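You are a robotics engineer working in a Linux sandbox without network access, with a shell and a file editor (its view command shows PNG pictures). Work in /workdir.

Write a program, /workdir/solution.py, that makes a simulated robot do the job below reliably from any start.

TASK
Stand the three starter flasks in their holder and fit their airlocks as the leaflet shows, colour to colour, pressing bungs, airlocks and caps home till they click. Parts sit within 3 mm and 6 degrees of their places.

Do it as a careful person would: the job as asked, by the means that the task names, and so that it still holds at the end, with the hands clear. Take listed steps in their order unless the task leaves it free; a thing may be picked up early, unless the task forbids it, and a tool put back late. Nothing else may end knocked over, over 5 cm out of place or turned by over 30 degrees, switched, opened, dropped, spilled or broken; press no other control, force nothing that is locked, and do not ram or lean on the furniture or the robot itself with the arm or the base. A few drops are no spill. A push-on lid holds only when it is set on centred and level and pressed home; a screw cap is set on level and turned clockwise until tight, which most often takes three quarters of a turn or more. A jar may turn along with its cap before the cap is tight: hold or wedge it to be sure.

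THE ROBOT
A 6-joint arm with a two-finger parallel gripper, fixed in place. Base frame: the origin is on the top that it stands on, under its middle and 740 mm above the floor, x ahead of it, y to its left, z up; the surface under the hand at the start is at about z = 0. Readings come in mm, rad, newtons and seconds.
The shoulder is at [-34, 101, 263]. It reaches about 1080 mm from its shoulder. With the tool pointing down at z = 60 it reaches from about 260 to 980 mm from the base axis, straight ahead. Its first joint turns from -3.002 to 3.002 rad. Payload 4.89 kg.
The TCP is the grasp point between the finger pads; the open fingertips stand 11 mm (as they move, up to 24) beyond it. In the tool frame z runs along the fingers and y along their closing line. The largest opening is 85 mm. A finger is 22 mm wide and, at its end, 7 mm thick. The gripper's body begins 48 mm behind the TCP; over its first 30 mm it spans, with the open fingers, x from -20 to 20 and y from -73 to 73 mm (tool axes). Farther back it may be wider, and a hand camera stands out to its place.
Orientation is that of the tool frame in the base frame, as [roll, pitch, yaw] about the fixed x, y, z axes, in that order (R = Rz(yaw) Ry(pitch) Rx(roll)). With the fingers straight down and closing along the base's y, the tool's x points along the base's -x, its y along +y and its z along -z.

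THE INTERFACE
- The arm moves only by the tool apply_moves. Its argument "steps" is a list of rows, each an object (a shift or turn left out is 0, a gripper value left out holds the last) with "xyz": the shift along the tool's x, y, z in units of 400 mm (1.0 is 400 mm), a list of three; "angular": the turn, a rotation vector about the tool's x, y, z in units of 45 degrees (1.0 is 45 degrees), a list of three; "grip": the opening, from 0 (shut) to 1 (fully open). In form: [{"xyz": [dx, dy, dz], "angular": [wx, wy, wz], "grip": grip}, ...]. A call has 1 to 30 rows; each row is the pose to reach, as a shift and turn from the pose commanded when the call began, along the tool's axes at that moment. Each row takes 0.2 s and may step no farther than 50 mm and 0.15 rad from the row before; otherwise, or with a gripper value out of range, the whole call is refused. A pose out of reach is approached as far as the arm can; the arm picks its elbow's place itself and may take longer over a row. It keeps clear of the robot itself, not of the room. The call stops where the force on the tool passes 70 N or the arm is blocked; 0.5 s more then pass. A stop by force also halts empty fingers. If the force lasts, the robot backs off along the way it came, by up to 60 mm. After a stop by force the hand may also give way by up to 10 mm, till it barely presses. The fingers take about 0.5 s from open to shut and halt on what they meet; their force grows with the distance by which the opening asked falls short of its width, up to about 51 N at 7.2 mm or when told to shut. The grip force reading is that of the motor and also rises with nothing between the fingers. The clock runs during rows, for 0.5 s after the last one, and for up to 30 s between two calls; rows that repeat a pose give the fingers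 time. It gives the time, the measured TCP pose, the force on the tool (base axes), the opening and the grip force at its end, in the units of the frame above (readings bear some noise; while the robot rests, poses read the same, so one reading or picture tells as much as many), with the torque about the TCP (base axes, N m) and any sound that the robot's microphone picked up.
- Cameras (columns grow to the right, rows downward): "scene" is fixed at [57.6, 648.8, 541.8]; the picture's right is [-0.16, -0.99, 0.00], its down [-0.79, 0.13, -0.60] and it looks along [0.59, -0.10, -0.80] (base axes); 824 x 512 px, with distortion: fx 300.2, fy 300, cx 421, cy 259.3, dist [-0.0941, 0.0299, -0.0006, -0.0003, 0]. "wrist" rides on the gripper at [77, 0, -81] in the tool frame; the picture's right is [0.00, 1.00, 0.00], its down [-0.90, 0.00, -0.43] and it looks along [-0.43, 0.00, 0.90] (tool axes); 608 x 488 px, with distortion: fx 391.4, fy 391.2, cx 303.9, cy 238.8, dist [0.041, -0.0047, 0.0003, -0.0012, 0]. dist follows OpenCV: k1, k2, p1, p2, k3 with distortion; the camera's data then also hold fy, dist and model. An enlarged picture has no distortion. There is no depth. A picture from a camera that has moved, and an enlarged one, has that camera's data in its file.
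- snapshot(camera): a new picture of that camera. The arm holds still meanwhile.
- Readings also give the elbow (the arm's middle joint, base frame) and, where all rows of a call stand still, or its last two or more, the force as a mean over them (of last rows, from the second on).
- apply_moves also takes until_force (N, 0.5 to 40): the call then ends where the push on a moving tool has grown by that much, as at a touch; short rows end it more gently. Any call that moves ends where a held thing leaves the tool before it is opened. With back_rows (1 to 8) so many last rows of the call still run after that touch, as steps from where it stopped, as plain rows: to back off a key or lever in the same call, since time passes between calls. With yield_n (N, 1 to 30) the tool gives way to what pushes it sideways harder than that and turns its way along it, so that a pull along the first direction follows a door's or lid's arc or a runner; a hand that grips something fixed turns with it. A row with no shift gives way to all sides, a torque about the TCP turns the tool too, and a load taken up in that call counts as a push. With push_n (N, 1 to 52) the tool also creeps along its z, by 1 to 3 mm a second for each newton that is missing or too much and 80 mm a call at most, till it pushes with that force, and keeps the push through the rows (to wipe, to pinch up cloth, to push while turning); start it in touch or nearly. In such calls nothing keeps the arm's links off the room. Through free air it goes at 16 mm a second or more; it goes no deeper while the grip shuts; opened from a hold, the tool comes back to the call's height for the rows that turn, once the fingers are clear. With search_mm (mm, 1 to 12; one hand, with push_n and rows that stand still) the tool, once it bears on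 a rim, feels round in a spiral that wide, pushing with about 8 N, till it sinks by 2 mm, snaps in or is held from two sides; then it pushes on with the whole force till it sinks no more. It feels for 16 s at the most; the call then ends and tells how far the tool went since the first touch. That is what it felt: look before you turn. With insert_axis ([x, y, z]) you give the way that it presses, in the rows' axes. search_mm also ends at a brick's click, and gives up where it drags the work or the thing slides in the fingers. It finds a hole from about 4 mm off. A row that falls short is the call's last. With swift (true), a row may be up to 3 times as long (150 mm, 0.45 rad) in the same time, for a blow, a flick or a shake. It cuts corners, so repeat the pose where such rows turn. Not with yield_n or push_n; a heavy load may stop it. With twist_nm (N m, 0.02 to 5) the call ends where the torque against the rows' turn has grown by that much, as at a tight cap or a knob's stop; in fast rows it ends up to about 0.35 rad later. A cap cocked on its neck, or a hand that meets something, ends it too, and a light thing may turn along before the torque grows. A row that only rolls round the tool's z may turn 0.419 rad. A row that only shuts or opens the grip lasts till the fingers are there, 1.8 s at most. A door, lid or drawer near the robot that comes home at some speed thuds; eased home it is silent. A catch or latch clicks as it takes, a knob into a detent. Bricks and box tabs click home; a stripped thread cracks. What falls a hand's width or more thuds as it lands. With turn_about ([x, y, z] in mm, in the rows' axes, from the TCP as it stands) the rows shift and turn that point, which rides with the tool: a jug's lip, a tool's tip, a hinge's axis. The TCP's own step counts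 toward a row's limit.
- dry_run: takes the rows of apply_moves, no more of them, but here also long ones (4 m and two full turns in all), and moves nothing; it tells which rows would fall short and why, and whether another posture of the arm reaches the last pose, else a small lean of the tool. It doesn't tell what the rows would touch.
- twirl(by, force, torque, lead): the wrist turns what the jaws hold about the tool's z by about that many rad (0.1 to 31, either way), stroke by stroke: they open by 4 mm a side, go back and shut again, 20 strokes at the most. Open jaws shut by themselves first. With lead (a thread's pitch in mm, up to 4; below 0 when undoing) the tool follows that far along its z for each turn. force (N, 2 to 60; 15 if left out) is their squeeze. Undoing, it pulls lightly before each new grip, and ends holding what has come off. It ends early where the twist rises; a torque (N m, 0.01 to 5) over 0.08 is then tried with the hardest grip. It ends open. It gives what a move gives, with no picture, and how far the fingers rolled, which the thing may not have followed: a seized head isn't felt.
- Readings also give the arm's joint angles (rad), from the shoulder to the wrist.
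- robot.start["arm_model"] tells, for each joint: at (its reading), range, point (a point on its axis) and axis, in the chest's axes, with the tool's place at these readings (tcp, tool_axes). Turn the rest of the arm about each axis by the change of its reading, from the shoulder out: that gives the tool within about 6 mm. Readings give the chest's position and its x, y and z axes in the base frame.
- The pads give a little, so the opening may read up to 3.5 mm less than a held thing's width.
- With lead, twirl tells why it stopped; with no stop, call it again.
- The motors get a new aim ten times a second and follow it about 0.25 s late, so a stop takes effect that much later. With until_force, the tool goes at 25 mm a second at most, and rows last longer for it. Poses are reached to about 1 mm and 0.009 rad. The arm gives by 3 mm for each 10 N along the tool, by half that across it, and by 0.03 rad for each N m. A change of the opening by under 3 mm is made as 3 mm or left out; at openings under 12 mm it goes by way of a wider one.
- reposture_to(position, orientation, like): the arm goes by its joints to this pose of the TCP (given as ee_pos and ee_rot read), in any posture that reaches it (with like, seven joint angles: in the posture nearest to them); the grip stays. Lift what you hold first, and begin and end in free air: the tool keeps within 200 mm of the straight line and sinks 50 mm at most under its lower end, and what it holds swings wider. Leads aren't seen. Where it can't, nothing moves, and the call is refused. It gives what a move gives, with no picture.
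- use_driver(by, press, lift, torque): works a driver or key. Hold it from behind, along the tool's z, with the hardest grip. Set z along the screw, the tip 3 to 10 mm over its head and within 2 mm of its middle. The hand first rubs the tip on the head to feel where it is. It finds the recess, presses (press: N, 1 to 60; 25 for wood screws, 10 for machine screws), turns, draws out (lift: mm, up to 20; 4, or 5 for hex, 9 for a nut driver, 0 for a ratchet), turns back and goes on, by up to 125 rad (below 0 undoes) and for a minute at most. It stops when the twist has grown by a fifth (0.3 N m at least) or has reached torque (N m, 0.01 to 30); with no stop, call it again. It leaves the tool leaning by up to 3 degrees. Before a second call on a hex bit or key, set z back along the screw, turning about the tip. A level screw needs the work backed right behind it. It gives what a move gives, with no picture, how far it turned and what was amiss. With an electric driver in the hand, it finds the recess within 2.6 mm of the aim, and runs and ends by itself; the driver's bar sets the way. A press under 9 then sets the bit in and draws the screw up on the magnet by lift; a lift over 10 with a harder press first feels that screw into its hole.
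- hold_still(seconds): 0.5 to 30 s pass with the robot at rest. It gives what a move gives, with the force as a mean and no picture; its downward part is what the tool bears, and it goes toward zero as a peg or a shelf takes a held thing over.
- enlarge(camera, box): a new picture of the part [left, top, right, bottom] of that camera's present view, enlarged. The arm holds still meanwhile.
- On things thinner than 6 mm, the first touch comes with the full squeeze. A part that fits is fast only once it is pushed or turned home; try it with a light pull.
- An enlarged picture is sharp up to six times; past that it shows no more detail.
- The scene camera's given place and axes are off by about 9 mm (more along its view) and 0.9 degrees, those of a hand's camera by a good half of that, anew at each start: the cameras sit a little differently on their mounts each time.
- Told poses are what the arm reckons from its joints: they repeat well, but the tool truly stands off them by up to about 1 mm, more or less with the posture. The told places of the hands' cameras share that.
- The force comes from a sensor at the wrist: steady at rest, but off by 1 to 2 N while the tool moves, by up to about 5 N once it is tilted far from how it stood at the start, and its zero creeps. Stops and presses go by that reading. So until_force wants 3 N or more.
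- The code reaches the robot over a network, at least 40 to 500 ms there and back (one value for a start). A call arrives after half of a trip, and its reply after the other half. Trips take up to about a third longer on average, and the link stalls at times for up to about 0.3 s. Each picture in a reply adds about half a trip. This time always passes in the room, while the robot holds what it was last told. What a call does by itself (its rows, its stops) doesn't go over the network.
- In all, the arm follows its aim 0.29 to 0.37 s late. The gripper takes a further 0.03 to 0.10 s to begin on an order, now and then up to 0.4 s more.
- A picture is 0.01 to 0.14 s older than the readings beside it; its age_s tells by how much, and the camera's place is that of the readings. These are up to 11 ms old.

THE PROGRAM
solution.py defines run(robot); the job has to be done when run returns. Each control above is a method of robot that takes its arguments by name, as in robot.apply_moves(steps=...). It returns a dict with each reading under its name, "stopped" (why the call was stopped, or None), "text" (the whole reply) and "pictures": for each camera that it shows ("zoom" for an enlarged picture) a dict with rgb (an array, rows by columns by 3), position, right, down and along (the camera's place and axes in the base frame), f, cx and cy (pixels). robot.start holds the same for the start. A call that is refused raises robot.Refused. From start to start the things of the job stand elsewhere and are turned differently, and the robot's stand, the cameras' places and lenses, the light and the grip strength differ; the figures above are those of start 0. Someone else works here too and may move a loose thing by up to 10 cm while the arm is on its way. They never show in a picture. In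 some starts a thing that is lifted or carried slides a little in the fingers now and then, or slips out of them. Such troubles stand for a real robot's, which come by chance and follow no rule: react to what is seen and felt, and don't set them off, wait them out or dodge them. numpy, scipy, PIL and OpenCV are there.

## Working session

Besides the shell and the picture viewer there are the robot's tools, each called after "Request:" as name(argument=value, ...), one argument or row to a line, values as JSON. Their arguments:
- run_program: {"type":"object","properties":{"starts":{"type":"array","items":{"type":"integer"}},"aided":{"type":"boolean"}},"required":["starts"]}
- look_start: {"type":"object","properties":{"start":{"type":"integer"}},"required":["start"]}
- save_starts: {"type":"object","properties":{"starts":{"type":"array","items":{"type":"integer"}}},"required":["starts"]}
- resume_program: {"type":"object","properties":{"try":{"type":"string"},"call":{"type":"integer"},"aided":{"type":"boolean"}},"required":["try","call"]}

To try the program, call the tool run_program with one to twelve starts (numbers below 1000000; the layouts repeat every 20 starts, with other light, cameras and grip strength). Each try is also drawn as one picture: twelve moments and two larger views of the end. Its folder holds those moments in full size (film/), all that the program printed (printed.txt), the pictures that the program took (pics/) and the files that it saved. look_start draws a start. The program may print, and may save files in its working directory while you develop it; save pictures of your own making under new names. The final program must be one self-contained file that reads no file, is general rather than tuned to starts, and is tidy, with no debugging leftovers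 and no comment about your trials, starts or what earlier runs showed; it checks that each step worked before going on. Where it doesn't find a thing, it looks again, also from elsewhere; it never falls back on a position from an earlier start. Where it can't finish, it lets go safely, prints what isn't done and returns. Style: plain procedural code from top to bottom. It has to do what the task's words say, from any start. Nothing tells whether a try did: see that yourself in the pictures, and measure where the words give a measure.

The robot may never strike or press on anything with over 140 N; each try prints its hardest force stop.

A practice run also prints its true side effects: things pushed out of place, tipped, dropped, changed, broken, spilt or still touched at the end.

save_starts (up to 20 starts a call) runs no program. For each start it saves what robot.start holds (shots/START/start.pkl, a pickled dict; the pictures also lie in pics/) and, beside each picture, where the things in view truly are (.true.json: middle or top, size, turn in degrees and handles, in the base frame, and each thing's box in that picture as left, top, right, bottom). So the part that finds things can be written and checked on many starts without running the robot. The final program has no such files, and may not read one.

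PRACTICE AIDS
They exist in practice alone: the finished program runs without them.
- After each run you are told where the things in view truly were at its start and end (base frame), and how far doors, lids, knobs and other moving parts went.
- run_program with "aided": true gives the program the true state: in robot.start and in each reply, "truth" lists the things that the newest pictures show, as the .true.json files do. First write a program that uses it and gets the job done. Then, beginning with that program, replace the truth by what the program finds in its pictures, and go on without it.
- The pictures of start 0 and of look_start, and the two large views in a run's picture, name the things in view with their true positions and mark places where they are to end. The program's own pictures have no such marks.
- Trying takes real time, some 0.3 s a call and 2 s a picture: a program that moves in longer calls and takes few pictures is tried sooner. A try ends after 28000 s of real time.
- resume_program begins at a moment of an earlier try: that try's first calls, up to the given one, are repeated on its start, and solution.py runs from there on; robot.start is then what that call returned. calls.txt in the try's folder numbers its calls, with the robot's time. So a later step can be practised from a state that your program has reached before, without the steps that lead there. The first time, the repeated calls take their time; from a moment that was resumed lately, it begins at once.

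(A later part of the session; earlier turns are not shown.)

View /workdir/tmp/m0.png

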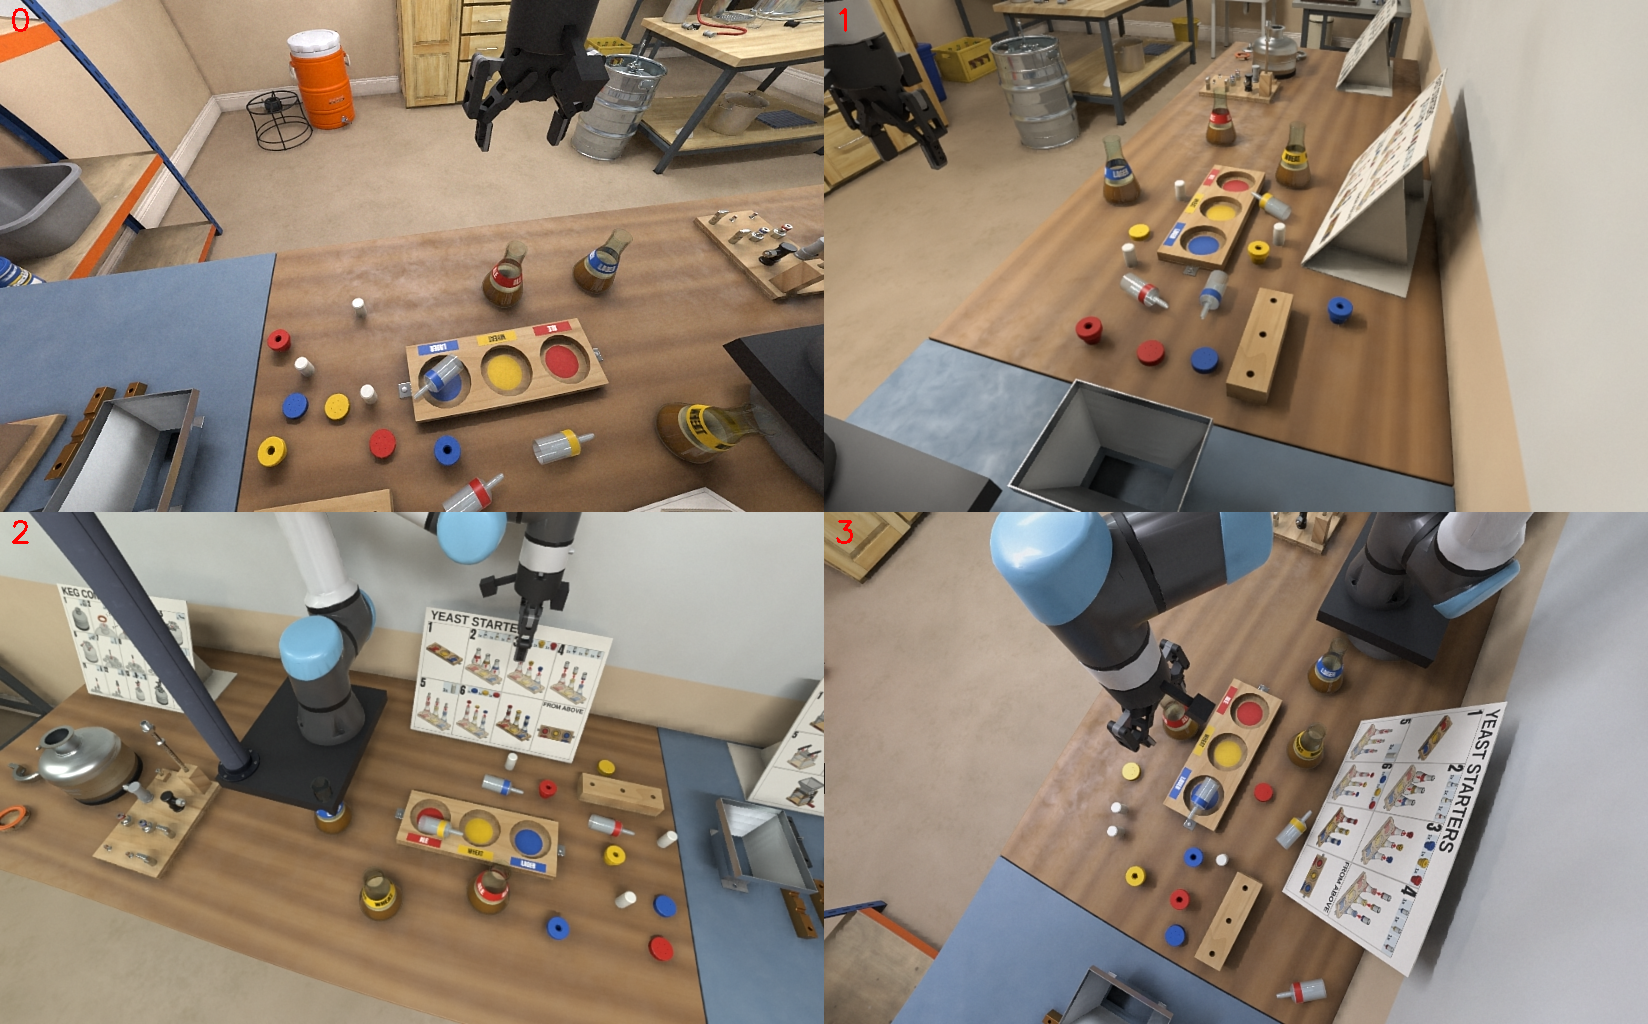

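View /workdir/tmp/m1.png

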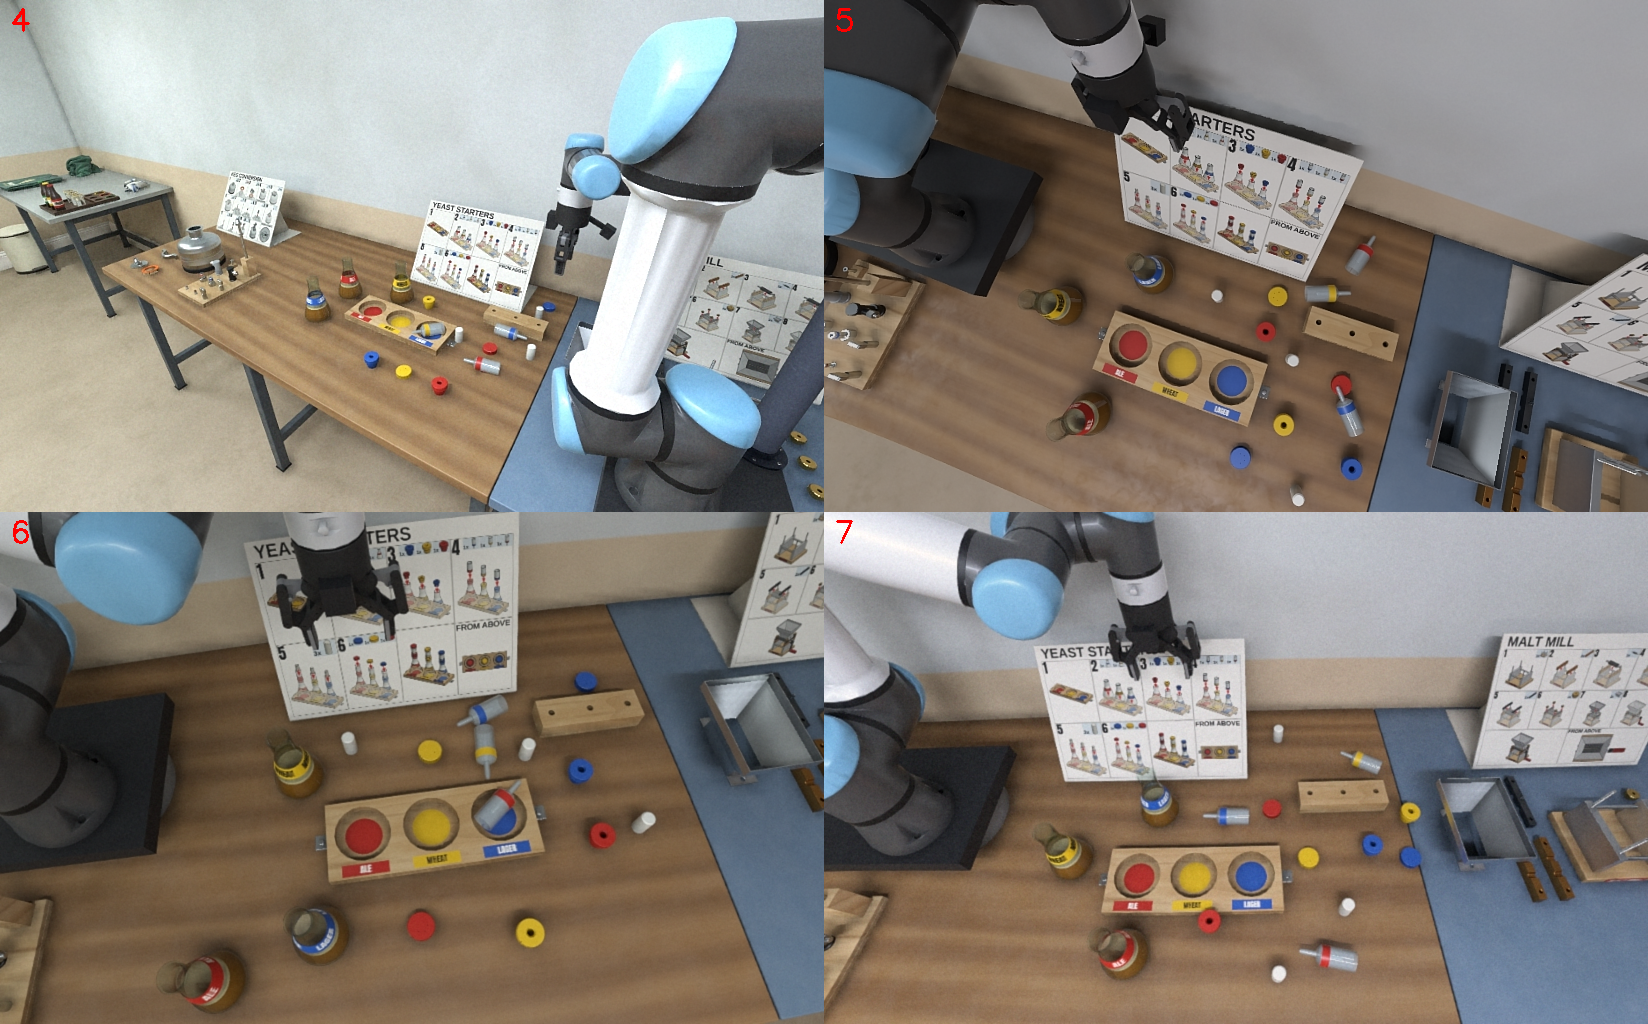

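View /workdir/tmp/m2.png

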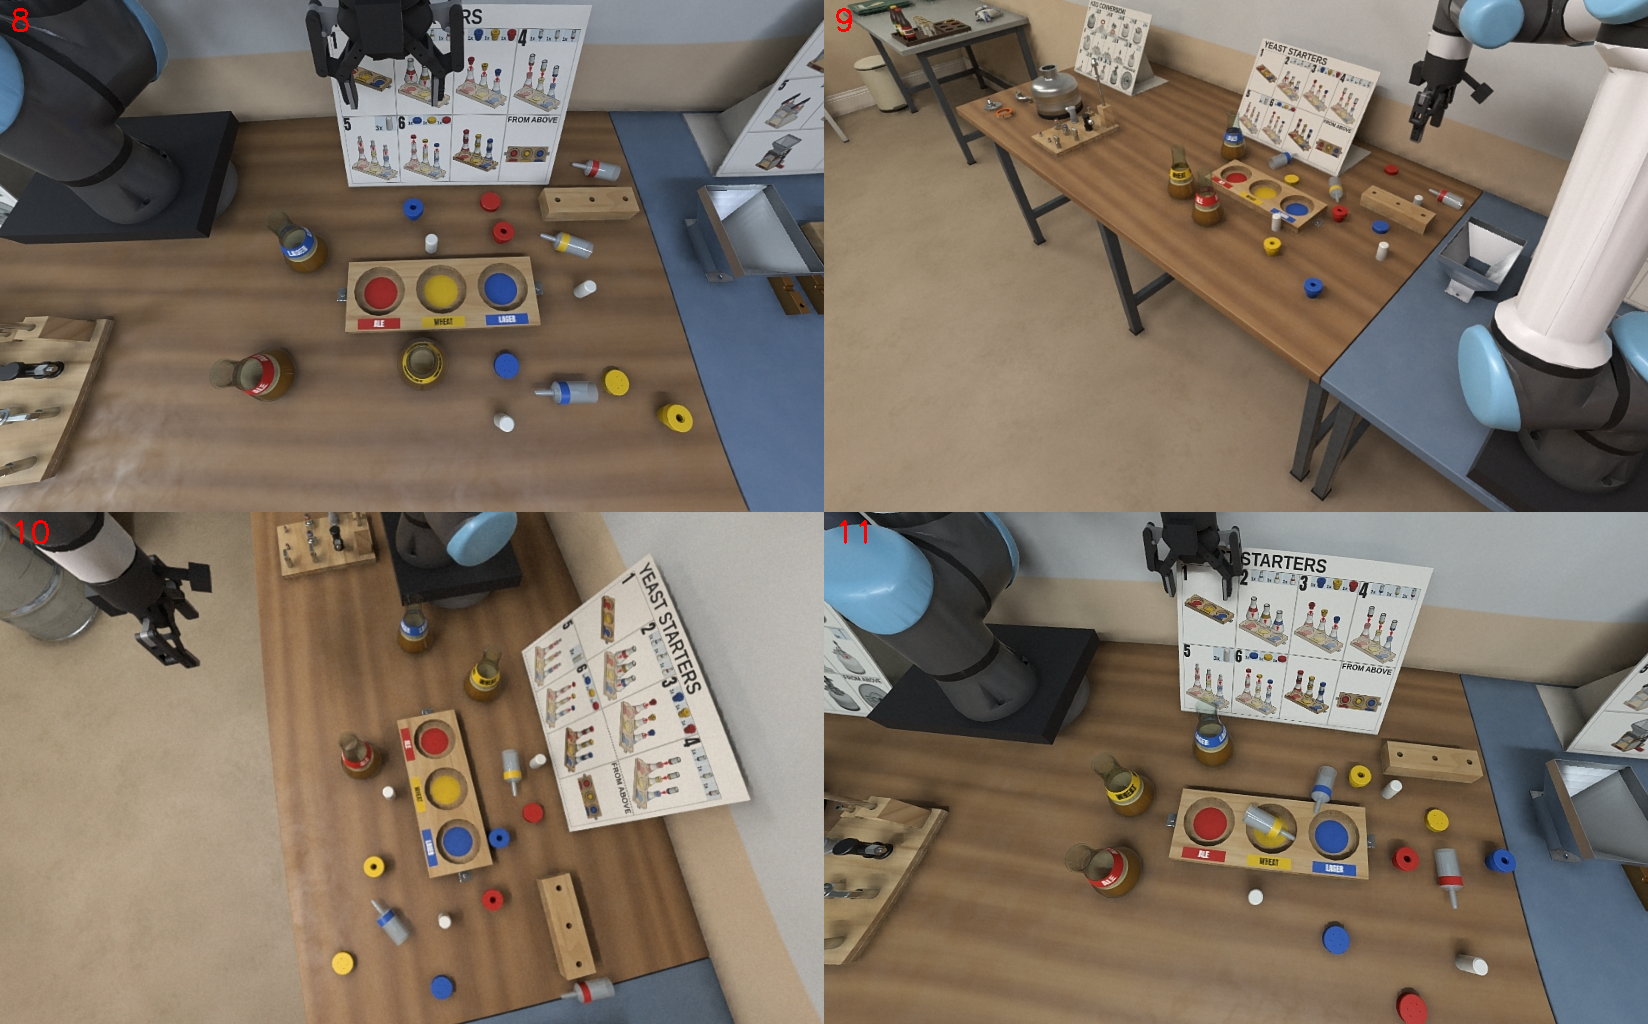

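View /workdir/tmp/m3.png

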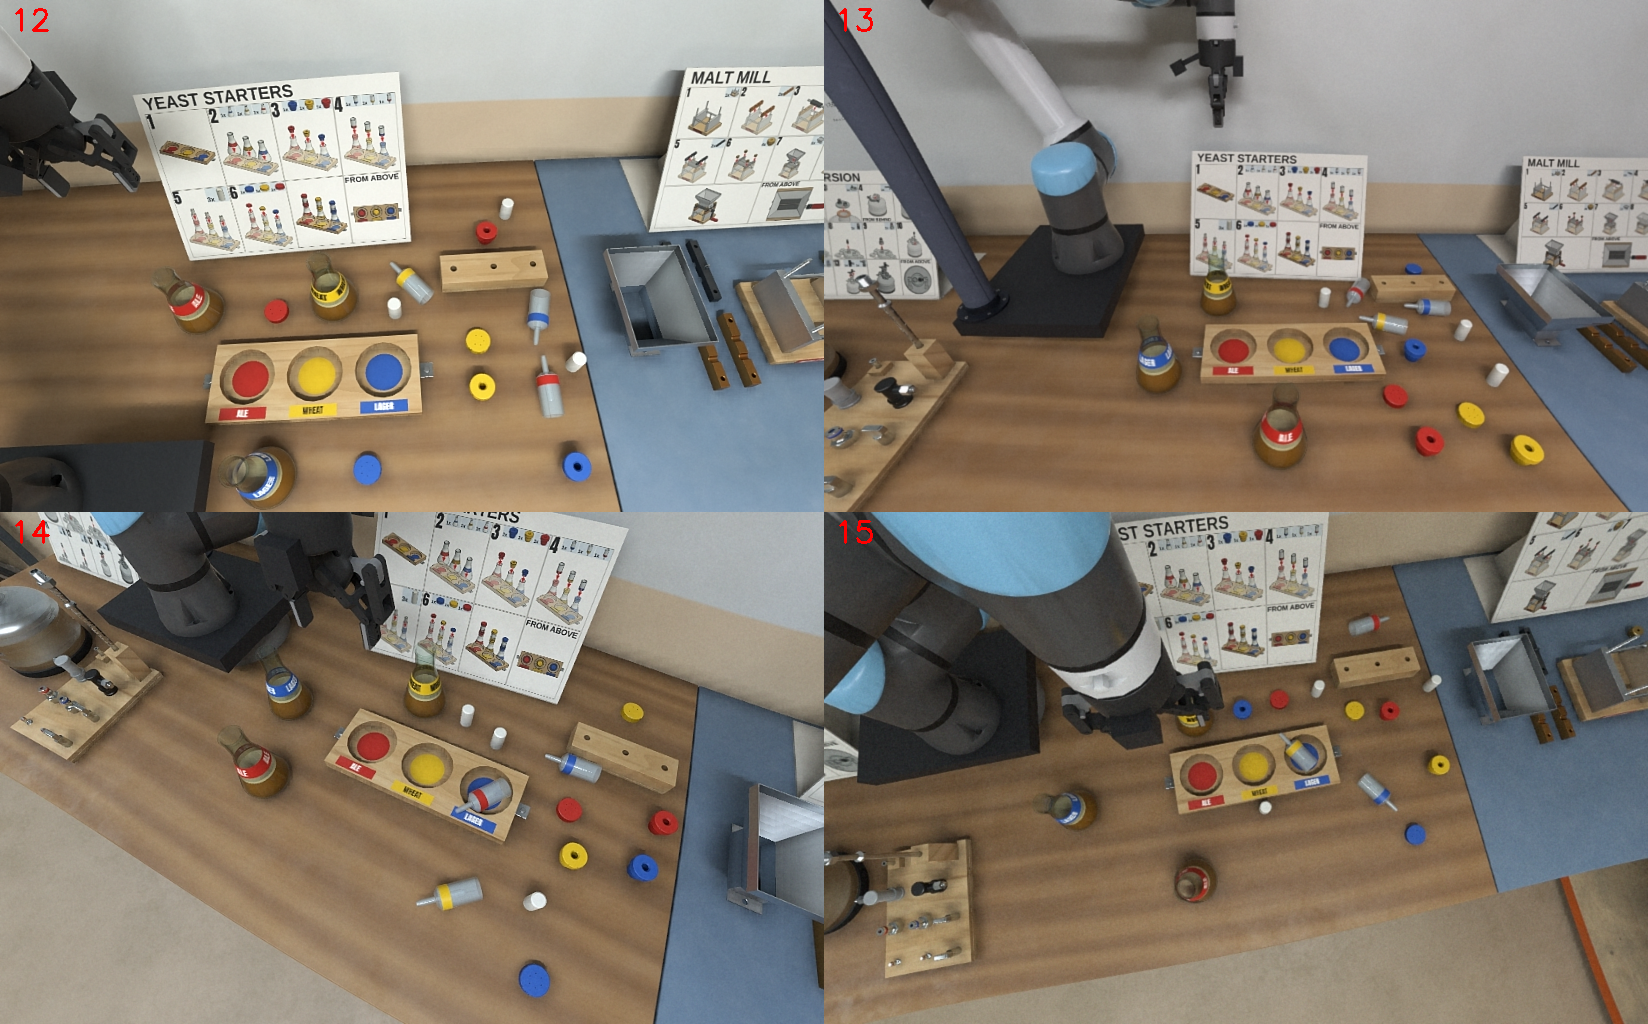

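View /workdir/tmp/m4.png

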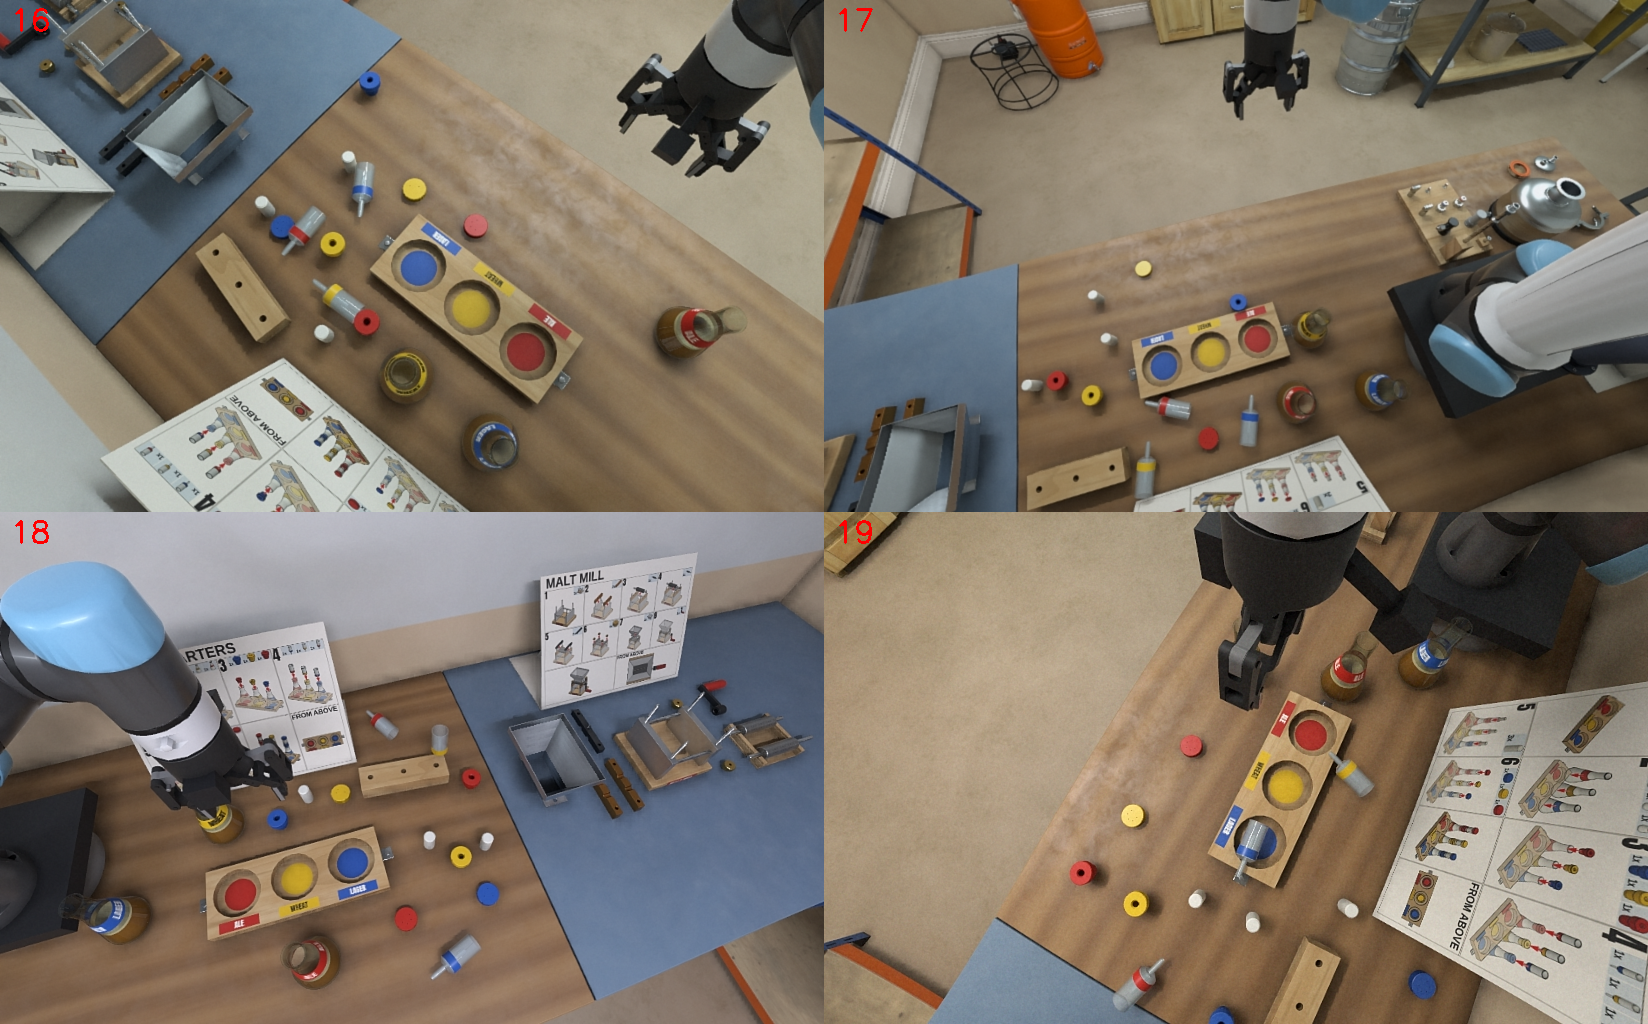

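```bash
cd /workdir && cat > solution.py <<'EOF'
def run(robot):
    print(robot.start['text'])
    r = robot.enlarge(camera='scene', box=[130, 65, 420, 265])
    print(r['text'])
    print({k:v for k,v in r['pictures']['zoom'].items() if k!='rgb'}, r['pictures']['zoom']['rgb'].shape)
    r = robot.enlarge(camera='scene', box=[200, 90, 410, 185])
    r = robot.enlarge(camera='scene', box=[165, 165, 410, 262])
    r = robot.enlarge(camera='scene', box=[470, 280, 610, 425])
    r = robot.enlarge(camera='scene', box=[260, 240, 440, 330])
    r = robot.enlarge(camera='scene', box=[200, 320, 440, 430])
    print(dir(robot))
EOF
cat > tmp/tr.py <<'EOF'
import json
for s in range(20):
    t={}
    for c in ('scene','wrist'):
        for th in json.load(open(f'shots/{s}/pics/000_{c}.true.json'))['things']:
            t[(th['name'],tuple(th['centre']))]=th
    print('==',s,len(t))
    for k in sorted(t):
        th=t[k]
        r=(th['centre'][0]**2+th['centre'][1]**2)**.5
        print('  ',th['name'][:22].ljust(22),th['centre'],'r=%d'%r,th['yaw'] if 'airlock' in th['name'] and 'bell' not in th['name'] else '',th['tilt'] or '')
EOF
python3 tmp/tr.py
```

```text
== 0 15
   blue banded airlock    [197.0, 612.0, 25.0] r=642 -57.0 92
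   blue bung              [91.0, 615.0, 16.0] r=621  
   blue dust cap          [193.0, 852.0, 6.0] r=873  
   blue taped flask       [355.0, 239.0, 70.0] r=427  
   red banded airlock     [29.0, 585.0, 17.0] r=585 -156.0 90
   red bung               [307.0, 884.0, 16.0] r=935  
   red dust cap           [117.0, 711.0, 6.0] r=720  
   red taped flask        [358.0, 443.0, 70.0] r=569  
   white airlock bell     [190.0, 725.0, 21.0] r=749  
   white airlock bell     [253.0, 834.0, 21.0] r=871  
   white airlock bell     [355.0, 734.0, 21.0] r=815  
   yellow banded airlock  [68.0, 434.0, 17.0] r=439 -171.0 90
   yellow bung            [126.0, 875.0, 16.0] r=884  
   yellow dust cap        [182.0, 780.0, 6.0] r=800  
   yellow taped flask     [48.0, 235.0, 70.0] r=239  
== 1 15
   blue banded airlock    [521.0, -318.0, 17.0] r=610 95.0 90
   blue bung              [547.0, -526.0, 16.0] r=758  
   blue dust cap          [407.0, -347.0, 6.0] r=534  
   blue taped flask       [771.0, -21.0, 70.0] r=771  
   red banded airlock     [497.0, -213.0, 17.0] r=540 162.0 90
   red bung               [398.0, -164.0, 16.0] r=430  
   red dust cap           [397.0, -265.0, 6.0] r=477  
   red taped flask        [1093.0, -148.0, 70.0] r=1102  
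   white airlock bell     [573.0, -144.0, 21.0] r=590  
   white airlock bell     [709.0, -391.0, 21.0] r=809  
   white airlock bell     [798.0, -151.0, 21.0] r=812  
   yellow banded airlock  [805.0, -349.0, 22.0] r=877 -48.0 97
   yellow bung            [648.0, -366.0, 16.0] r=744  
   yellow dust cap        [654.0, -120.0, 6.0] r=664  
   yellow taped flask     [945.0, -374.0, 70.0] r=1016  
== 2 16
   airlock leaflet        [429.0, 198.0, 133.0] r=472 -1.0 
   blue banded airlock    [476.0, -24.0, 17.0] r=476 -6.0 90
   blue bung              [612.0, -312.0, 16.0] r=686  
   blue dust cap          [828.0, -217.0, 6.0] r=855  
   blue taped flask       [125.0, -193.0, 71.0] r=229  
   red banded airlock     [725.0, -70.0, 17.0] r=728 72.0 90
   red bung               [576.0, -8.0, 16.0] r=576  
   red dust cap           [812.0, -300.0, 6.0] r=865  
   red taped flask        [479.0, -273.0, 70.0] r=551  
   white airlock bell     [486.0, 51.0, 21.0] r=488  
   white airlock bell     [743.0, -227.0, 21.0] r=776  
   white airlock bell     [843.0, -72.0, 21.0] r=846  
   yellow banded airlock  [363.0, -172.0, 35.0] r=401 76.0 106
   yellow bung            [723.0, -140.0, 16.0] r=736  
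   yellow dust cap        [723.0, 105.0, 6.0] r=730  
   yellow taped flask     [281.0, -335.0, 70.0] r=437  
== 3 16
   airlock stand          [28.0, 795.0, 18.0] r=795 90.0 
   blue banded airlock    [193.0, 609.0, 25.0] r=638 -94.0 93
   blue bung              [149.0, 720.0, 16.0] r=735  
   blue dust cap          [110.0, 879.0, 6.0] r=885  
   blue taped flask       [75.0, 220.0, 70.0] r=232  
   red banded airlock     [-160.0, 856.0, 17.0] r=870 125.0 90
   red bung               [134.0, 807.0, 16.0] r=818  
   red dust cap           [84.0, 532.0, 6.0] r=538  
   red taped flask        [322.0, 475.0, 70.0] r=573  
   white airlock bell     [95.0, 698.0, 21.0] r=704  
   white airlock bell     [324.0, 753.0, 21.0] r=819  
   white airlock bell     [342.0, 707.0, 21.0] r=785  
   yellow banded airlock  [-12.0, 569.0, 17.0] r=569 172.0 90
   yellow bung            [237.0, 810.0, 16.0] r=843  
   yellow dust cap        [368.0, 625.0, 6.0] r=725  
   yellow taped flask     [42.0, 406.0, 70.0] r=408  
== 4 16
   blue banded airlock    [448.0, -367.0, 17.0] r=579 -107.0 90
   blue bung              [724.0, -70.0, 16.0] r=727  
   blue dust cap          [391.0, -573.0, 6.0] r=693  
   blue taped flask       [1009.0, -155.0, 70.0] r=1020  
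   grain hopper           [215.0, -322.0, 50.0] r=387  
   red banded airlock     [471.0, -206.0, 17.0] r=514 95.0 90
   red bung               [526.0, -82.0, 16.0] r=532  
   red dust cap           [479.0, -286.0, 6.0] r=557  
   red taped flask        [1006.0, -309.0, 70.0] r=1052  
   white airlock bell     [372.0, -313.0, 21.0] r=486  
   white airlock bell     [405.0, -500.0, 21.0] r=643  
   white airlock bell     [573.0, -280.0, 21.0] r=637  
   yellow banded airlock  [659.0, -248.0, 25.0] r=704 -127.0 92
   yellow bung            [733.0, -380.0, 16.0] r=825  
   yellow dust cap        [635.0, -88.0, 6.0] r=641  
   yellow taped flask     [838.0, -378.0, 70.0] r=919  
== 5 16
   airlock leaflet        [-195.0, 521.0, 133.0] r=556 90.0 
   blue banded airlock    [123.0, 881.0, 17.0] r=889 -139.0 90
   blue bung              [223.0, 917.0, 16.0] r=943  
   blue dust cap          [276.0, 711.0, 6.0] r=762  
   blue taped flask       [-8.0, 421.0, 70.0] r=421  
   red banded airlock     [-194.0, 830.0, 17.0] r=852 83.0 90
   red bung               [29.0, 681.0, 16.0] r=681  
   red dust cap           [82.0, 860.0, 6.0] r=863  
   red taped flask        [297.0, 402.0, 70.0] r=499  
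   white airlock bell     [-8.0, 566.0, 21.0] r=566  
   white airlock bell     [65.0, 748.0, 21.0] r=750  
   white airlock bell     [302.0, 834.0, 21.0] r=886  
   yellow banded airlock  [-87.0, 781.0, 17.0] r=785 -169.0 90
   yellow bung            [186.0, 769.0, 16.0] r=791  
   yellow dust cap        [-49.0, 683.0, 6.0] r=684  
   yellow taped flask     [118.0, 262.0, 70.0] r=287  
== 6 16
   airlock leaflet        [-193.0, 525.0, 133.0] r=559 90.0 
   blue banded airlock    [-49.0, 657.0, 17.0] r=658 -154.0 90
   blue bung              [90.0, 796.0, 16.0] r=801  
   blue dust cap          [-98.0, 870.0, 6.0] r=875  
   blue taped flask       [287.0, 358.0, 70.0] r=458  
   red banded airlock     [125.0, 655.0, 26.0] r=666 -53.0 93
   red bung               [204.0, 798.0, 16.0] r=823  
   red dust cap           [293.0, 503.0, 6.0] r=582  
   red taped flask        [333.0, 206.0, 70.0] r=391  
   white airlock bell     [-22.0, 423.0, 21.0] r=423  
   white airlock bell     [35.0, 720.0, 21.0] r=720  
   white airlock bell     [192.0, 873.0, 21.0] r=893  
   yellow banded airlock  [30.0, 650.0, 17.0] r=650 78.0 90
   yellow bung            [327.0, 653.0, 16.0] r=730  
   yellow dust cap        [7.0, 558.0, 6.0] r=558  
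   yellow taped flask     [24.0, 334.0, 70.0] r=334  
== 7 16
   airlock leaflet        [-182.0, 436.0, 133.0] r=472 90.0 
   blue banded airlock    [18.0, 599.0, 17.0] r=599 -93.0 90
   blue bung              [95.0, 886.0, 16.0] r=891  
   blue dust cap          [116.0, 964.0, 6.0] r=970  
   blue taped flask       [-5.0, 458.0, 70.0] r=458  
   red banded airlock     [292.0, 773.0, 17.0] r=826 173.0 90
   red bung               [230.0, 573.0, 17.0] r=617  4
   red dust cap           [-3.0, 696.0, 6.0] r=696  
   red taped flask        [281.0, 426.0, 70.0] r=510  
   white airlock bell     [-199.0, 721.0, 21.0] r=747  
   white airlock bell     [211.0, 817.0, 21.0] r=843  
   white airlock bell     [317.0, 689.0, 21.0] r=758  
   yellow banded airlock  [-118.0, 904.0, 17.0] r=911 152.0 90
   yellow bung            [25.0, 980.0, 16.0] r=980  
   yellow dust cap        [109.0, 761.0, 6.0] r=768  
   yellow taped flask     [107.0, 292.0, 70.0] r=310  
== 8 16
   airlock leaflet        [-80.0, 572.0, 133.0] r=577 89.0 
   blue banded airlock    [422.0, 728.0, 17.0] r=841 -93.0 90
   blue bung              [83.0, 494.0, 16.0] r=500  
   blue dust cap          [376.0, 642.0, 6.0] r=744  
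   blue taped flask       [162.0, 291.0, 70.0] r=333  
   red banded airlock     [-9.0, 883.0, 17.0] r=883 166.0 90
   red bung               [140.0, 661.0, 16.0] r=675  
   red dust cap           [62.0, 650.0, 6.0] r=652  
   red taped flask        [380.0, 250.0, 70.0] r=454  
   white airlock bell     [156.0, 526.0, 21.0] r=548  
   white airlock bell     [254.0, 796.0, 21.0] r=835  
   white airlock bell     [459.0, 624.0, 21.0] r=774  
   yellow banded airlock  [161.0, 779.0, 17.0] r=795 161.0 90
   yellow bung            [469.0, 899.0, 16.0] r=1013  
   yellow dust cap        [413.0, 823.0, 6.0] r=920  
   yellow taped flask     [367.0, 503.0, 70.0] r=622  
== 9 16
   airlock stand          [555.0, -422.0, 18.0] r=697 -180.0 
   blue banded airlock    [924.0, -418.0, 17.0] r=1014 167.0 90
   blue bung              [552.0, -53.0, 16.0] r=554  
   blue dust cap          [555.0, -344.0, 6.0] r=652  
   blue taped flask       [1069.0, -354.0, 70.0] r=1126  
   red banded airlock     [484.0, -562.0, 17.0] r=741 -3.0 90
   red bung               [653.0, -303.0, 16.0] r=719  
   red dust cap           [665.0, -598.0, 6.0] r=894  
   red taped flask        [904.0, -85.0, 70.0] r=907  
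   white airlock bell     [501.0, -253.0, 21.0] r=561  
   white airlock bell     [525.0, -476.0, 21.0] r=708  
   white airlock bell     [748.0, -169.0, 21.0] r=766  
   yellow banded airlock  [717.0, -383.0, 17.0] r=812 -153.0 90
   yellow bung            [699.0, -95.0, 16.0] r=705  
   yellow dust cap        [847.0, -357.0, 6.0] r=919  
   yellow taped flask     [1037.0, -117.0, 70.0] r=1043  
== 10 16
   blue banded airlock    [306.0, 764.0, 17.0] r=823 -62.0 90
   blue bung              [63.0, 659.0, 16.0] r=662  
   blue dust cap          [232.0, 907.0, 6.0] r=936  
   blue taped flask       [132.0, 177.0, 70.0] r=220  
   red banded airlock     [-29.0, 973.0, 17.0] r=973 84.0 90
   red bung               [104.0, 769.0, 16.0] r=776  
   red dust cap           [-22.0, 625.0, 6.0] r=625  
   red taped flask        [302.0, 443.0, 70.0] r=536  
   white airlock bell     [-58.0, 524.0, 21.0] r=527  
   white airlock bell     [201.0, 787.0, 21.0] r=812  
   white airlock bell     [257.0, 526.0, 21.0] r=585  
   wing nut               [397.0, -100.0, 37.0] r=409  
   yellow banded airlock  [1.0, 537.0, 17.0] r=537 -3.0 90
   yellow bung            [312.0, 662.0, 16.0] r=731  
   yellow dust cap        [406.0, 827.0, 6.0] r=921  
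   yellow taped flask     [10.0, 327.0, 70.0] r=327  
== 11 16
   airlock leaflet        [-86.0, 542.0, 133.0] r=548 88.0 
   blue banded airlock    [167.0, 626.0, 24.0] r=647 104.0 99
   blue bung              [263.0, 942.0, 16.0] r=978  
   blue dust cap          [407.0, 655.0, 6.0] r=771  
   blue taped flask       [91.0, 414.0, 70.0] r=423  
   red banded airlock     [299.0, 847.0, 17.0] r=898 89.0 90
   red bung               [275.0, 769.0, 16.0] r=816  
   red dust cap           [491.0, 767.0, 6.0] r=910  
   red taped flask        [346.0, 290.0, 70.0] r=451  
   white airlock bell     [147.0, 758.0, 21.0] r=772  
   white airlock bell     [358.0, 523.0, 21.0] r=633  
   white airlock bell     [424.0, 857.0, 21.0] r=956  
   yellow banded airlock  [242.0, 538.0, 26.0] r=589 -23.0 73
   yellow bung            [128.0, 697.0, 16.0] r=708  
   yellow dust cap        [194.0, 846.0, 6.0] r=867  
   yellow taped flask     [209.0, 281.0, 70.0] r=350  
== 12 16
   airlock leaflet        [592.0, -291.0, 133.0] r=659 -88.0 
   blue banded airlock    [328.0, -710.0, 17.0] r=782 -108.0 90
   blue bung              [94.0, -720.0, 16.0] r=726  
   blue dust cap          [113.0, -420.0, 6.0] r=434  
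   blue taped flask       [109.0, -275.0, 70.0] r=295  
   red banded airlock     [215.0, -704.0, 17.0] r=736 -89.0 90
   red bung               [501.0, -645.0, 16.0] r=816  
   red dust cap           [374.0, -264.0, 6.0] r=457  
   red taped flask        [379.0, -129.0, 70.0] r=400  
   white airlock bell     [247.0, -755.0, 21.0] r=794  
   white airlock bell     [361.0, -470.0, 21.0] r=592  
   white airlock bell     [556.0, -692.0, 21.0] r=887  
   yellow banded airlock  [415.0, -496.0, 17.0] r=646 -34.0 90
   yellow bung            [218.0, -599.0, 16.0] r=637  
   yellow dust cap        [298.0, -605.0, 6.0] r=674  
   yellow taped flask     [390.0, -364.0, 70.0] r=533  
== 13 16
   airlock leaflet        [487.0, 129.0, 133.0] r=503 -4.0 
   blue banded airlock    [806.0, -90.0, 17.0] r=811 172.0 90
   blue bung              [728.0, -211.0, 16.0] r=757  
   blue dust cap          [841.0, 59.0, 6.0] r=843  
   blue taped flask       [249.0, -245.0, 70.0] r=349  
   red banded airlock     [658.0, -45.0, 17.0] r=659 -41.0 90
   red bung               [680.0, -389.0, 16.0] r=783  
   red dust cap           [663.0, -299.0, 6.0] r=727  
   red taped flask        [454.0, -373.0, 70.0] r=587  
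   white airlock bell     [583.0, -59.0, 21.0] r=585  
   white airlock bell     [853.0, -164.0, 21.0] r=868  
   white airlock bell     [861.0, -274.0, 21.0] r=903  
   yellow banded airlock  [691.0, -133.0, 17.0] r=703 74.0 90
   yellow bung            [824.0, -409.0, 16.0] r=919  
   yellow dust cap        [779.0, -340.0, 6.0] r=849  
   yellow taped flask     [347.0, -58.0, 70.0] r=351  
== 14 16
   airlock leaflet        [-179.0, 493.0, 133.0] r=524 95.0 
   blue banded airlock    [32.0, 766.0, 17.0] r=766 -172.0 90
   blue bung              [163.0, 914.0, 16.0] r=928  
   blue dust cap          [375.0, 812.0, 6.0] r=894  
   blue taped flask       [126.0, 236.0, 70.0] r=267  
   red banded airlock     [164.0, 646.0, 25.0] r=666 -125.0 93
   red bung               [75.0, 934.0, 16.0] r=937  
   red dust cap           [111.0, 787.0, 6.0] r=794  
   red taped flask        [280.0, 293.0, 70.0] r=405  
   white airlock bell     [17.0, 562.0, 21.0] r=562  
   white airlock bell     [39.0, 632.0, 21.0] r=633  
   white airlock bell     [279.0, 775.0, 21.0] r=823  
   yellow banded airlock  [324.0, 659.0, 17.0] r=734 38.0 90
   yellow bung            [191.0, 808.0, 16.0] r=830  
   yellow dust cap        [-148.0, 853.0, 6.0] r=865  
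   yellow taped flask     [10.0, 472.0, 70.0] r=472  
== 15 16
   airlock leaflet        [-76.0, 520.0, 133.0] r=525 86.0 
   blue banded airlock    [352.0, 779.0, 17.0] r=854 113.0 90
   blue bung              [124.0, 539.0, 16.0] r=553  
   blue dust cap          [446.0, 836.0, 6.0] r=947  
   blue taped flask       [267.0, 169.0, 70.0] r=315  
   red banded airlock     [-33.0, 869.0, 17.0] r=869 -174.0 90
   red bung               [185.0, 845.0, 16.0] r=865  
   red dust cap           [109.0, 623.0, 6.0] r=632  
   red taped flask        [447.0, 385.0, 70.0] r=589  
   white airlock bell     [105.0, 707.0, 21.0] r=714  
   white airlock bell     [138.0, 962.0, 21.0] r=971  
   white airlock bell     [333.0, 545.0, 21.0] r=638  
   yellow banded airlock  [231.0, 630.0, 25.0] r=671 110.0 93
   yellow bung            [318.0, 917.0, 16.0] r=970  
   yellow dust cap        [164.0, 778.0, 6.0] r=795  
   yellow taped flask     [118.0, 437.0, 70.0] r=452  
== 16 15
   blue banded airlock    [237.0, 807.0, 17.0] r=841 125.0 90
   blue bung              [410.0, 943.0, 16.0] r=1028  
   blue dust cap          [103.0, 873.0, 6.0] r=879  
   blue taped flask       [52.0, 396.0, 70.0] r=399  
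   red banded airlock     [114.0, 837.0, 17.0] r=844 -87.0 90
   red bung               [71.0, 651.0, 16.0] r=654  
   red dust cap           [310.0, 620.0, 6.0] r=693  
   red taped flask        [373.0, 252.0, 70.0] r=450  
   white airlock bell     [16.0, 691.0, 21.0] r=691  
   white airlock bell     [109.0, 917.0, 21.0] r=923  
   white airlock bell     [262.0, 860.0, 21.0] r=899  
   yellow banded airlock  [70.0, 717.0, 17.0] r=720 92.0 90
   yellow bung            [132.0, 778.0, 16.0] r=789  
   yellow dust cap        [297.0, 743.0, 6.0] r=800  
   yellow taped flask     [49.0, 553.0, 70.0] r=555  
== 17 14
   blue banded airlock    [-11.0, 496.0, 17.0] r=496 -22.0 90
   blue bung              [232.0, 452.0, 16.0] r=508  
   blue taped flask       [-34.0, 225.0, 70.0] r=227  
   red banded airlock     [58.0, 655.0, 17.0] r=657 155.0 90
   red bung               [169.0, 875.0, 16.0] r=891  
   red dust cap           [-22.0, 587.0, 6.0] r=587  
   red taped flask        [-6.0, 394.0, 70.0] r=394  
   white airlock bell     [174.0, 932.0, 21.0] r=948  
   white airlock bell     [229.0, 754.0, 21.0] r=788  
   white airlock bell     [337.0, 773.0, 21.0] r=843  
   yellow banded airlock  [-41.0, 717.0, 17.0] r=718 71.0 90
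   yellow bung            [121.0, 803.0, 16.0] r=812  
   yellow dust cap        [385.0, 655.0, 6.0] r=759  
   yellow taped flask     [129.0, 314.0, 70.0] r=339  
== 18 16
   airlock leaflet        [-186.0, 449.0, 133.0] r=486 88.0 
   blue banded airlock    [363.0, 725.0, 17.0] r=810 17.0 90
   blue bung              [19.0, 474.0, 16.0] r=474  
   blue dust cap          [276.0, 823.0, 6.0] r=868  
   blue taped flask       [134.0, 172.0, 70.0] r=218  
   red banded airlock     [-164.0, 730.0, 17.0] r=748 119.0 90
   red bung               [46.0, 877.0, 16.0] r=878  
   red dust cap           [273.0, 667.0, 6.0] r=720  
   red taped flask        [298.0, 501.0, 70.0] r=582  
   white airlock bell     [-24.0, 537.0, 21.0] r=537  
   white airlock bell     [148.0, 751.0, 21.0] r=765  
   white airlock bell     [184.0, 855.0, 21.0] r=874  
   yellow banded airlock  [-35.0, 832.0, 55.0] r=832 95.0 4
   yellow bung            [200.0, 797.0, 16.0] r=821  
   yellow dust cap        [-11.0, 606.0, 6.0] r=606  
   yellow taped flask     [-9.0, 361.0, 70.0] r=361  
== 19 16
   airlock leaflet        [-129.0, 464.0, 133.0] r=481 90.0 
   blue banded airlock    [204.0, 668.0, 25.0] r=698 5.0 93
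   blue bung              [122.0, 925.0, 16.0] r=933  
   blue dust cap          [-154.0, 739.0, 6.0] r=754  
   blue taped flask       [56.0, 205.0, 70.0] r=212  
   red banded airlock     [263.0, 933.0, 17.0] r=969 -27.0 90
   red bung               [434.0, 830.0, 16.0] r=936  
   red dust cap           [381.0, 551.0, 6.0] r=669  
   red taped flask        [184.0, 307.0, 70.0] r=357  
   white airlock bell     [16.0, 680.0, 21.0] r=680  
   white airlock bell     [147.0, 768.0, 21.0] r=781  
   white airlock bell     [243.0, 776.0, 21.0] r=813  
   yellow banded airlock  [107.0, 470.0, 23.0] r=482 167.0 97
   yellow bung            [328.0, 829.0, 16.0] r=891  
   yellow dust cap        [411.0, 710.0, 6.0] r=820  
   yellow taped flask     [361.0, 371.0, 70.0] r=517  
```

Request:
run_program(
  starts=[12],
  aided=true,
)

```text
start 12: the program ran to its end; ended at 1 s after 6 calls; force stops 0; side effects: none; picture: runs/003_start12/film.png
truly, at the start (base frame, mm): red taped flask middle [379.0, -129.0, 70.0], turned -18.0 degrees; white airlock bell middle [247.0, -755.0, 21.0], turned 67.0 degrees; yellow taped flask middle [390.0, -364.0, 70.0], turned -9.0 degrees; white airlock bell middle [556.0, -692.0, 21.0], turned 112.0 degrees; blue taped flask middle [109.0, -275.0, 70.0], turned 77.0 degrees; white airlock bell middle [361.0, -470.0, 21.0], turned 0.0 degrees; red bung middle [501.0, -645.0, 16.0], turned 103.0 degrees; red banded airlock middle [215.0, -704.0, 17.0], turned -89.0 degrees; red dust cap middle [374.0, -264.0, 6.0], turned -159.0 degrees; yellow bung middle [218.0, -599.0, 16.0], turned -172.0 degrees; yellow banded airlock middle [415.0, -496.0, 17.0], turned -34.0 degrees; yellow dust cap middle [298.0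, -605.0, 6.0], turned -103.0 degrees; blue bung middle [94.0, -720.0, 16.0], turned 92.0 degrees; blue banded airlock middle [328.0, -710.0, 17.0], turned -108.0 degrees; blue dust cap middle [113.0, -420.0, 6.0], turned 2.0 degrees; airlock leaflet middle [592.0, -291.0, 133.0], turned -88.0 degrees
truly, at the end (base frame, mm): red taped flask middle [379.0, -129.0, 70.0], turned -18.0 degrees; white airlock bell middle [247.0, -755.0, 21.0], turned 67.0 degrees; yellow taped flask middle [390.0, -364.0, 70.0], turned -9.0 degrees; white airlock bell middle [556.0, -692.0, 21.0], turned 112.0 degrees; blue taped flask middle [109.0, -275.0, 70.0], turned 77.0 degrees; white airlock bell middle [361.0, -470.0, 21.0], turned 0.0 degrees; red bung middle [501.0, -645.0, 16.0], turned 103.0 degrees; red banded airlock middle [215.0, -704.0, 17.0], turned -89.0 degrees; red dust cap middle [374.0, -264.0, 6.0], turned -159.0 degrees; yellow bung middle [218.0, -599.0, 16.0], turned -172.0 degrees; yellow banded airlock middle [415.0, -496.0, 17.0], turned -34.0 degrees; yellow dust cap middle [298.0, -605.0, 6.0], turned -103.0 degrees; blue bung middle [94.0, -720.0, 16.0], turned 92.0 degrees; blue banded airlock middle [328.0, -710.0, 17.0], turned -108.0 degrees; blue dust cap middle [113.0, -420.0, 6.0], turned 2.0 degrees; airlock leaflet middle [592.0, -291.0, 133.0], turned -88.0 degrees
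time: 0.0
ee_pos: [421.8, -117.9, 303.9]
ee_rot: [3.14, 0.0, 3.142]
wrist_force: [0.0, 0.0, 0.0]
torque: [0.0, 0.0, 0.0]
grip_width: 85.0
grip_force: 0.0
joint angles: [-0.677, -0.274, 0.0, 2.173, 1.897, 1.569, -0.675]
elbow: [-25.1, 76.7, 672.0]
chest position: [0.1, 0.0, 263.0]
chest axes: [[1.0, 0.0004, 0.0], [-0.0004, 1.0, 0.0], [0.0, 0.0, 1.0]]
2.42 times; it has an f, cx and cy of its own
{'position': array([  56.5, -500.5,  701. ]), 'right': array([-0.0689, -0.9976,  0.    ]), 'down': array([-0.8585,  0.0593, -0.5093]), 'along': array([ 0.5081, -0.0351, -0.8606]), 'f': 1042.8, 'cx': 784.7, 'cy': 496.1, 'age_s': 0.111} (511, 824, 3)
['Refused', '__class__', '__delattr__', '__dict__', '__dir__', '__doc__', '__eq__', '__firstlineno__', '__format__', '__ge__', '__getattr__', '__getattribute__', '__getstate__', '__gt__', '__hash__', '__init__', '__init_subclass__', '__le__', '__lt__', '__module__', '__ne__', '__new__', '__reduce__', '__reduce_ex__', '__repr__', '__setattr__', '__sizeof__', '__static_attributes__', '__str__', '__subclasshook__', '__weakref__', '_answer', '_n', 'start']
```

```bash
cd /workdir && ls -R runs/003_start12; cat runs/003_start12/calls.txt
```

```text
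runs/003_start12:
calls.txt
film
film.png
pics
printed.txt
solution.py

runs/003_start12/film:
00_0s.png
01_0s.png
02_0s.png
03_0s.png
04_0s.png
05_0s.png
06_1s.png
07_1s.png
08_1s.png
09_1s.png
10_1s.png
11_1s.png

runs/003_start12/pics:
000_scene.json
000_scene.png
000_wrist.json
000_wrist.png
001_zoom.json
001_zoom.png
002_zoom.json
002_zoom.png
003_zoom.json
003_zoom.png
004_zoom.json
004_zoom.png
005_zoom.json
005_zoom.png
006_zoom.json
006_zoom.png
1 0.1 s enlarge
2 0.2 s enlarge
3 0.4 s enlarge
4 0.6 s enlarge
5 0.7 s enlarge
6 0.9 s enlarge
```

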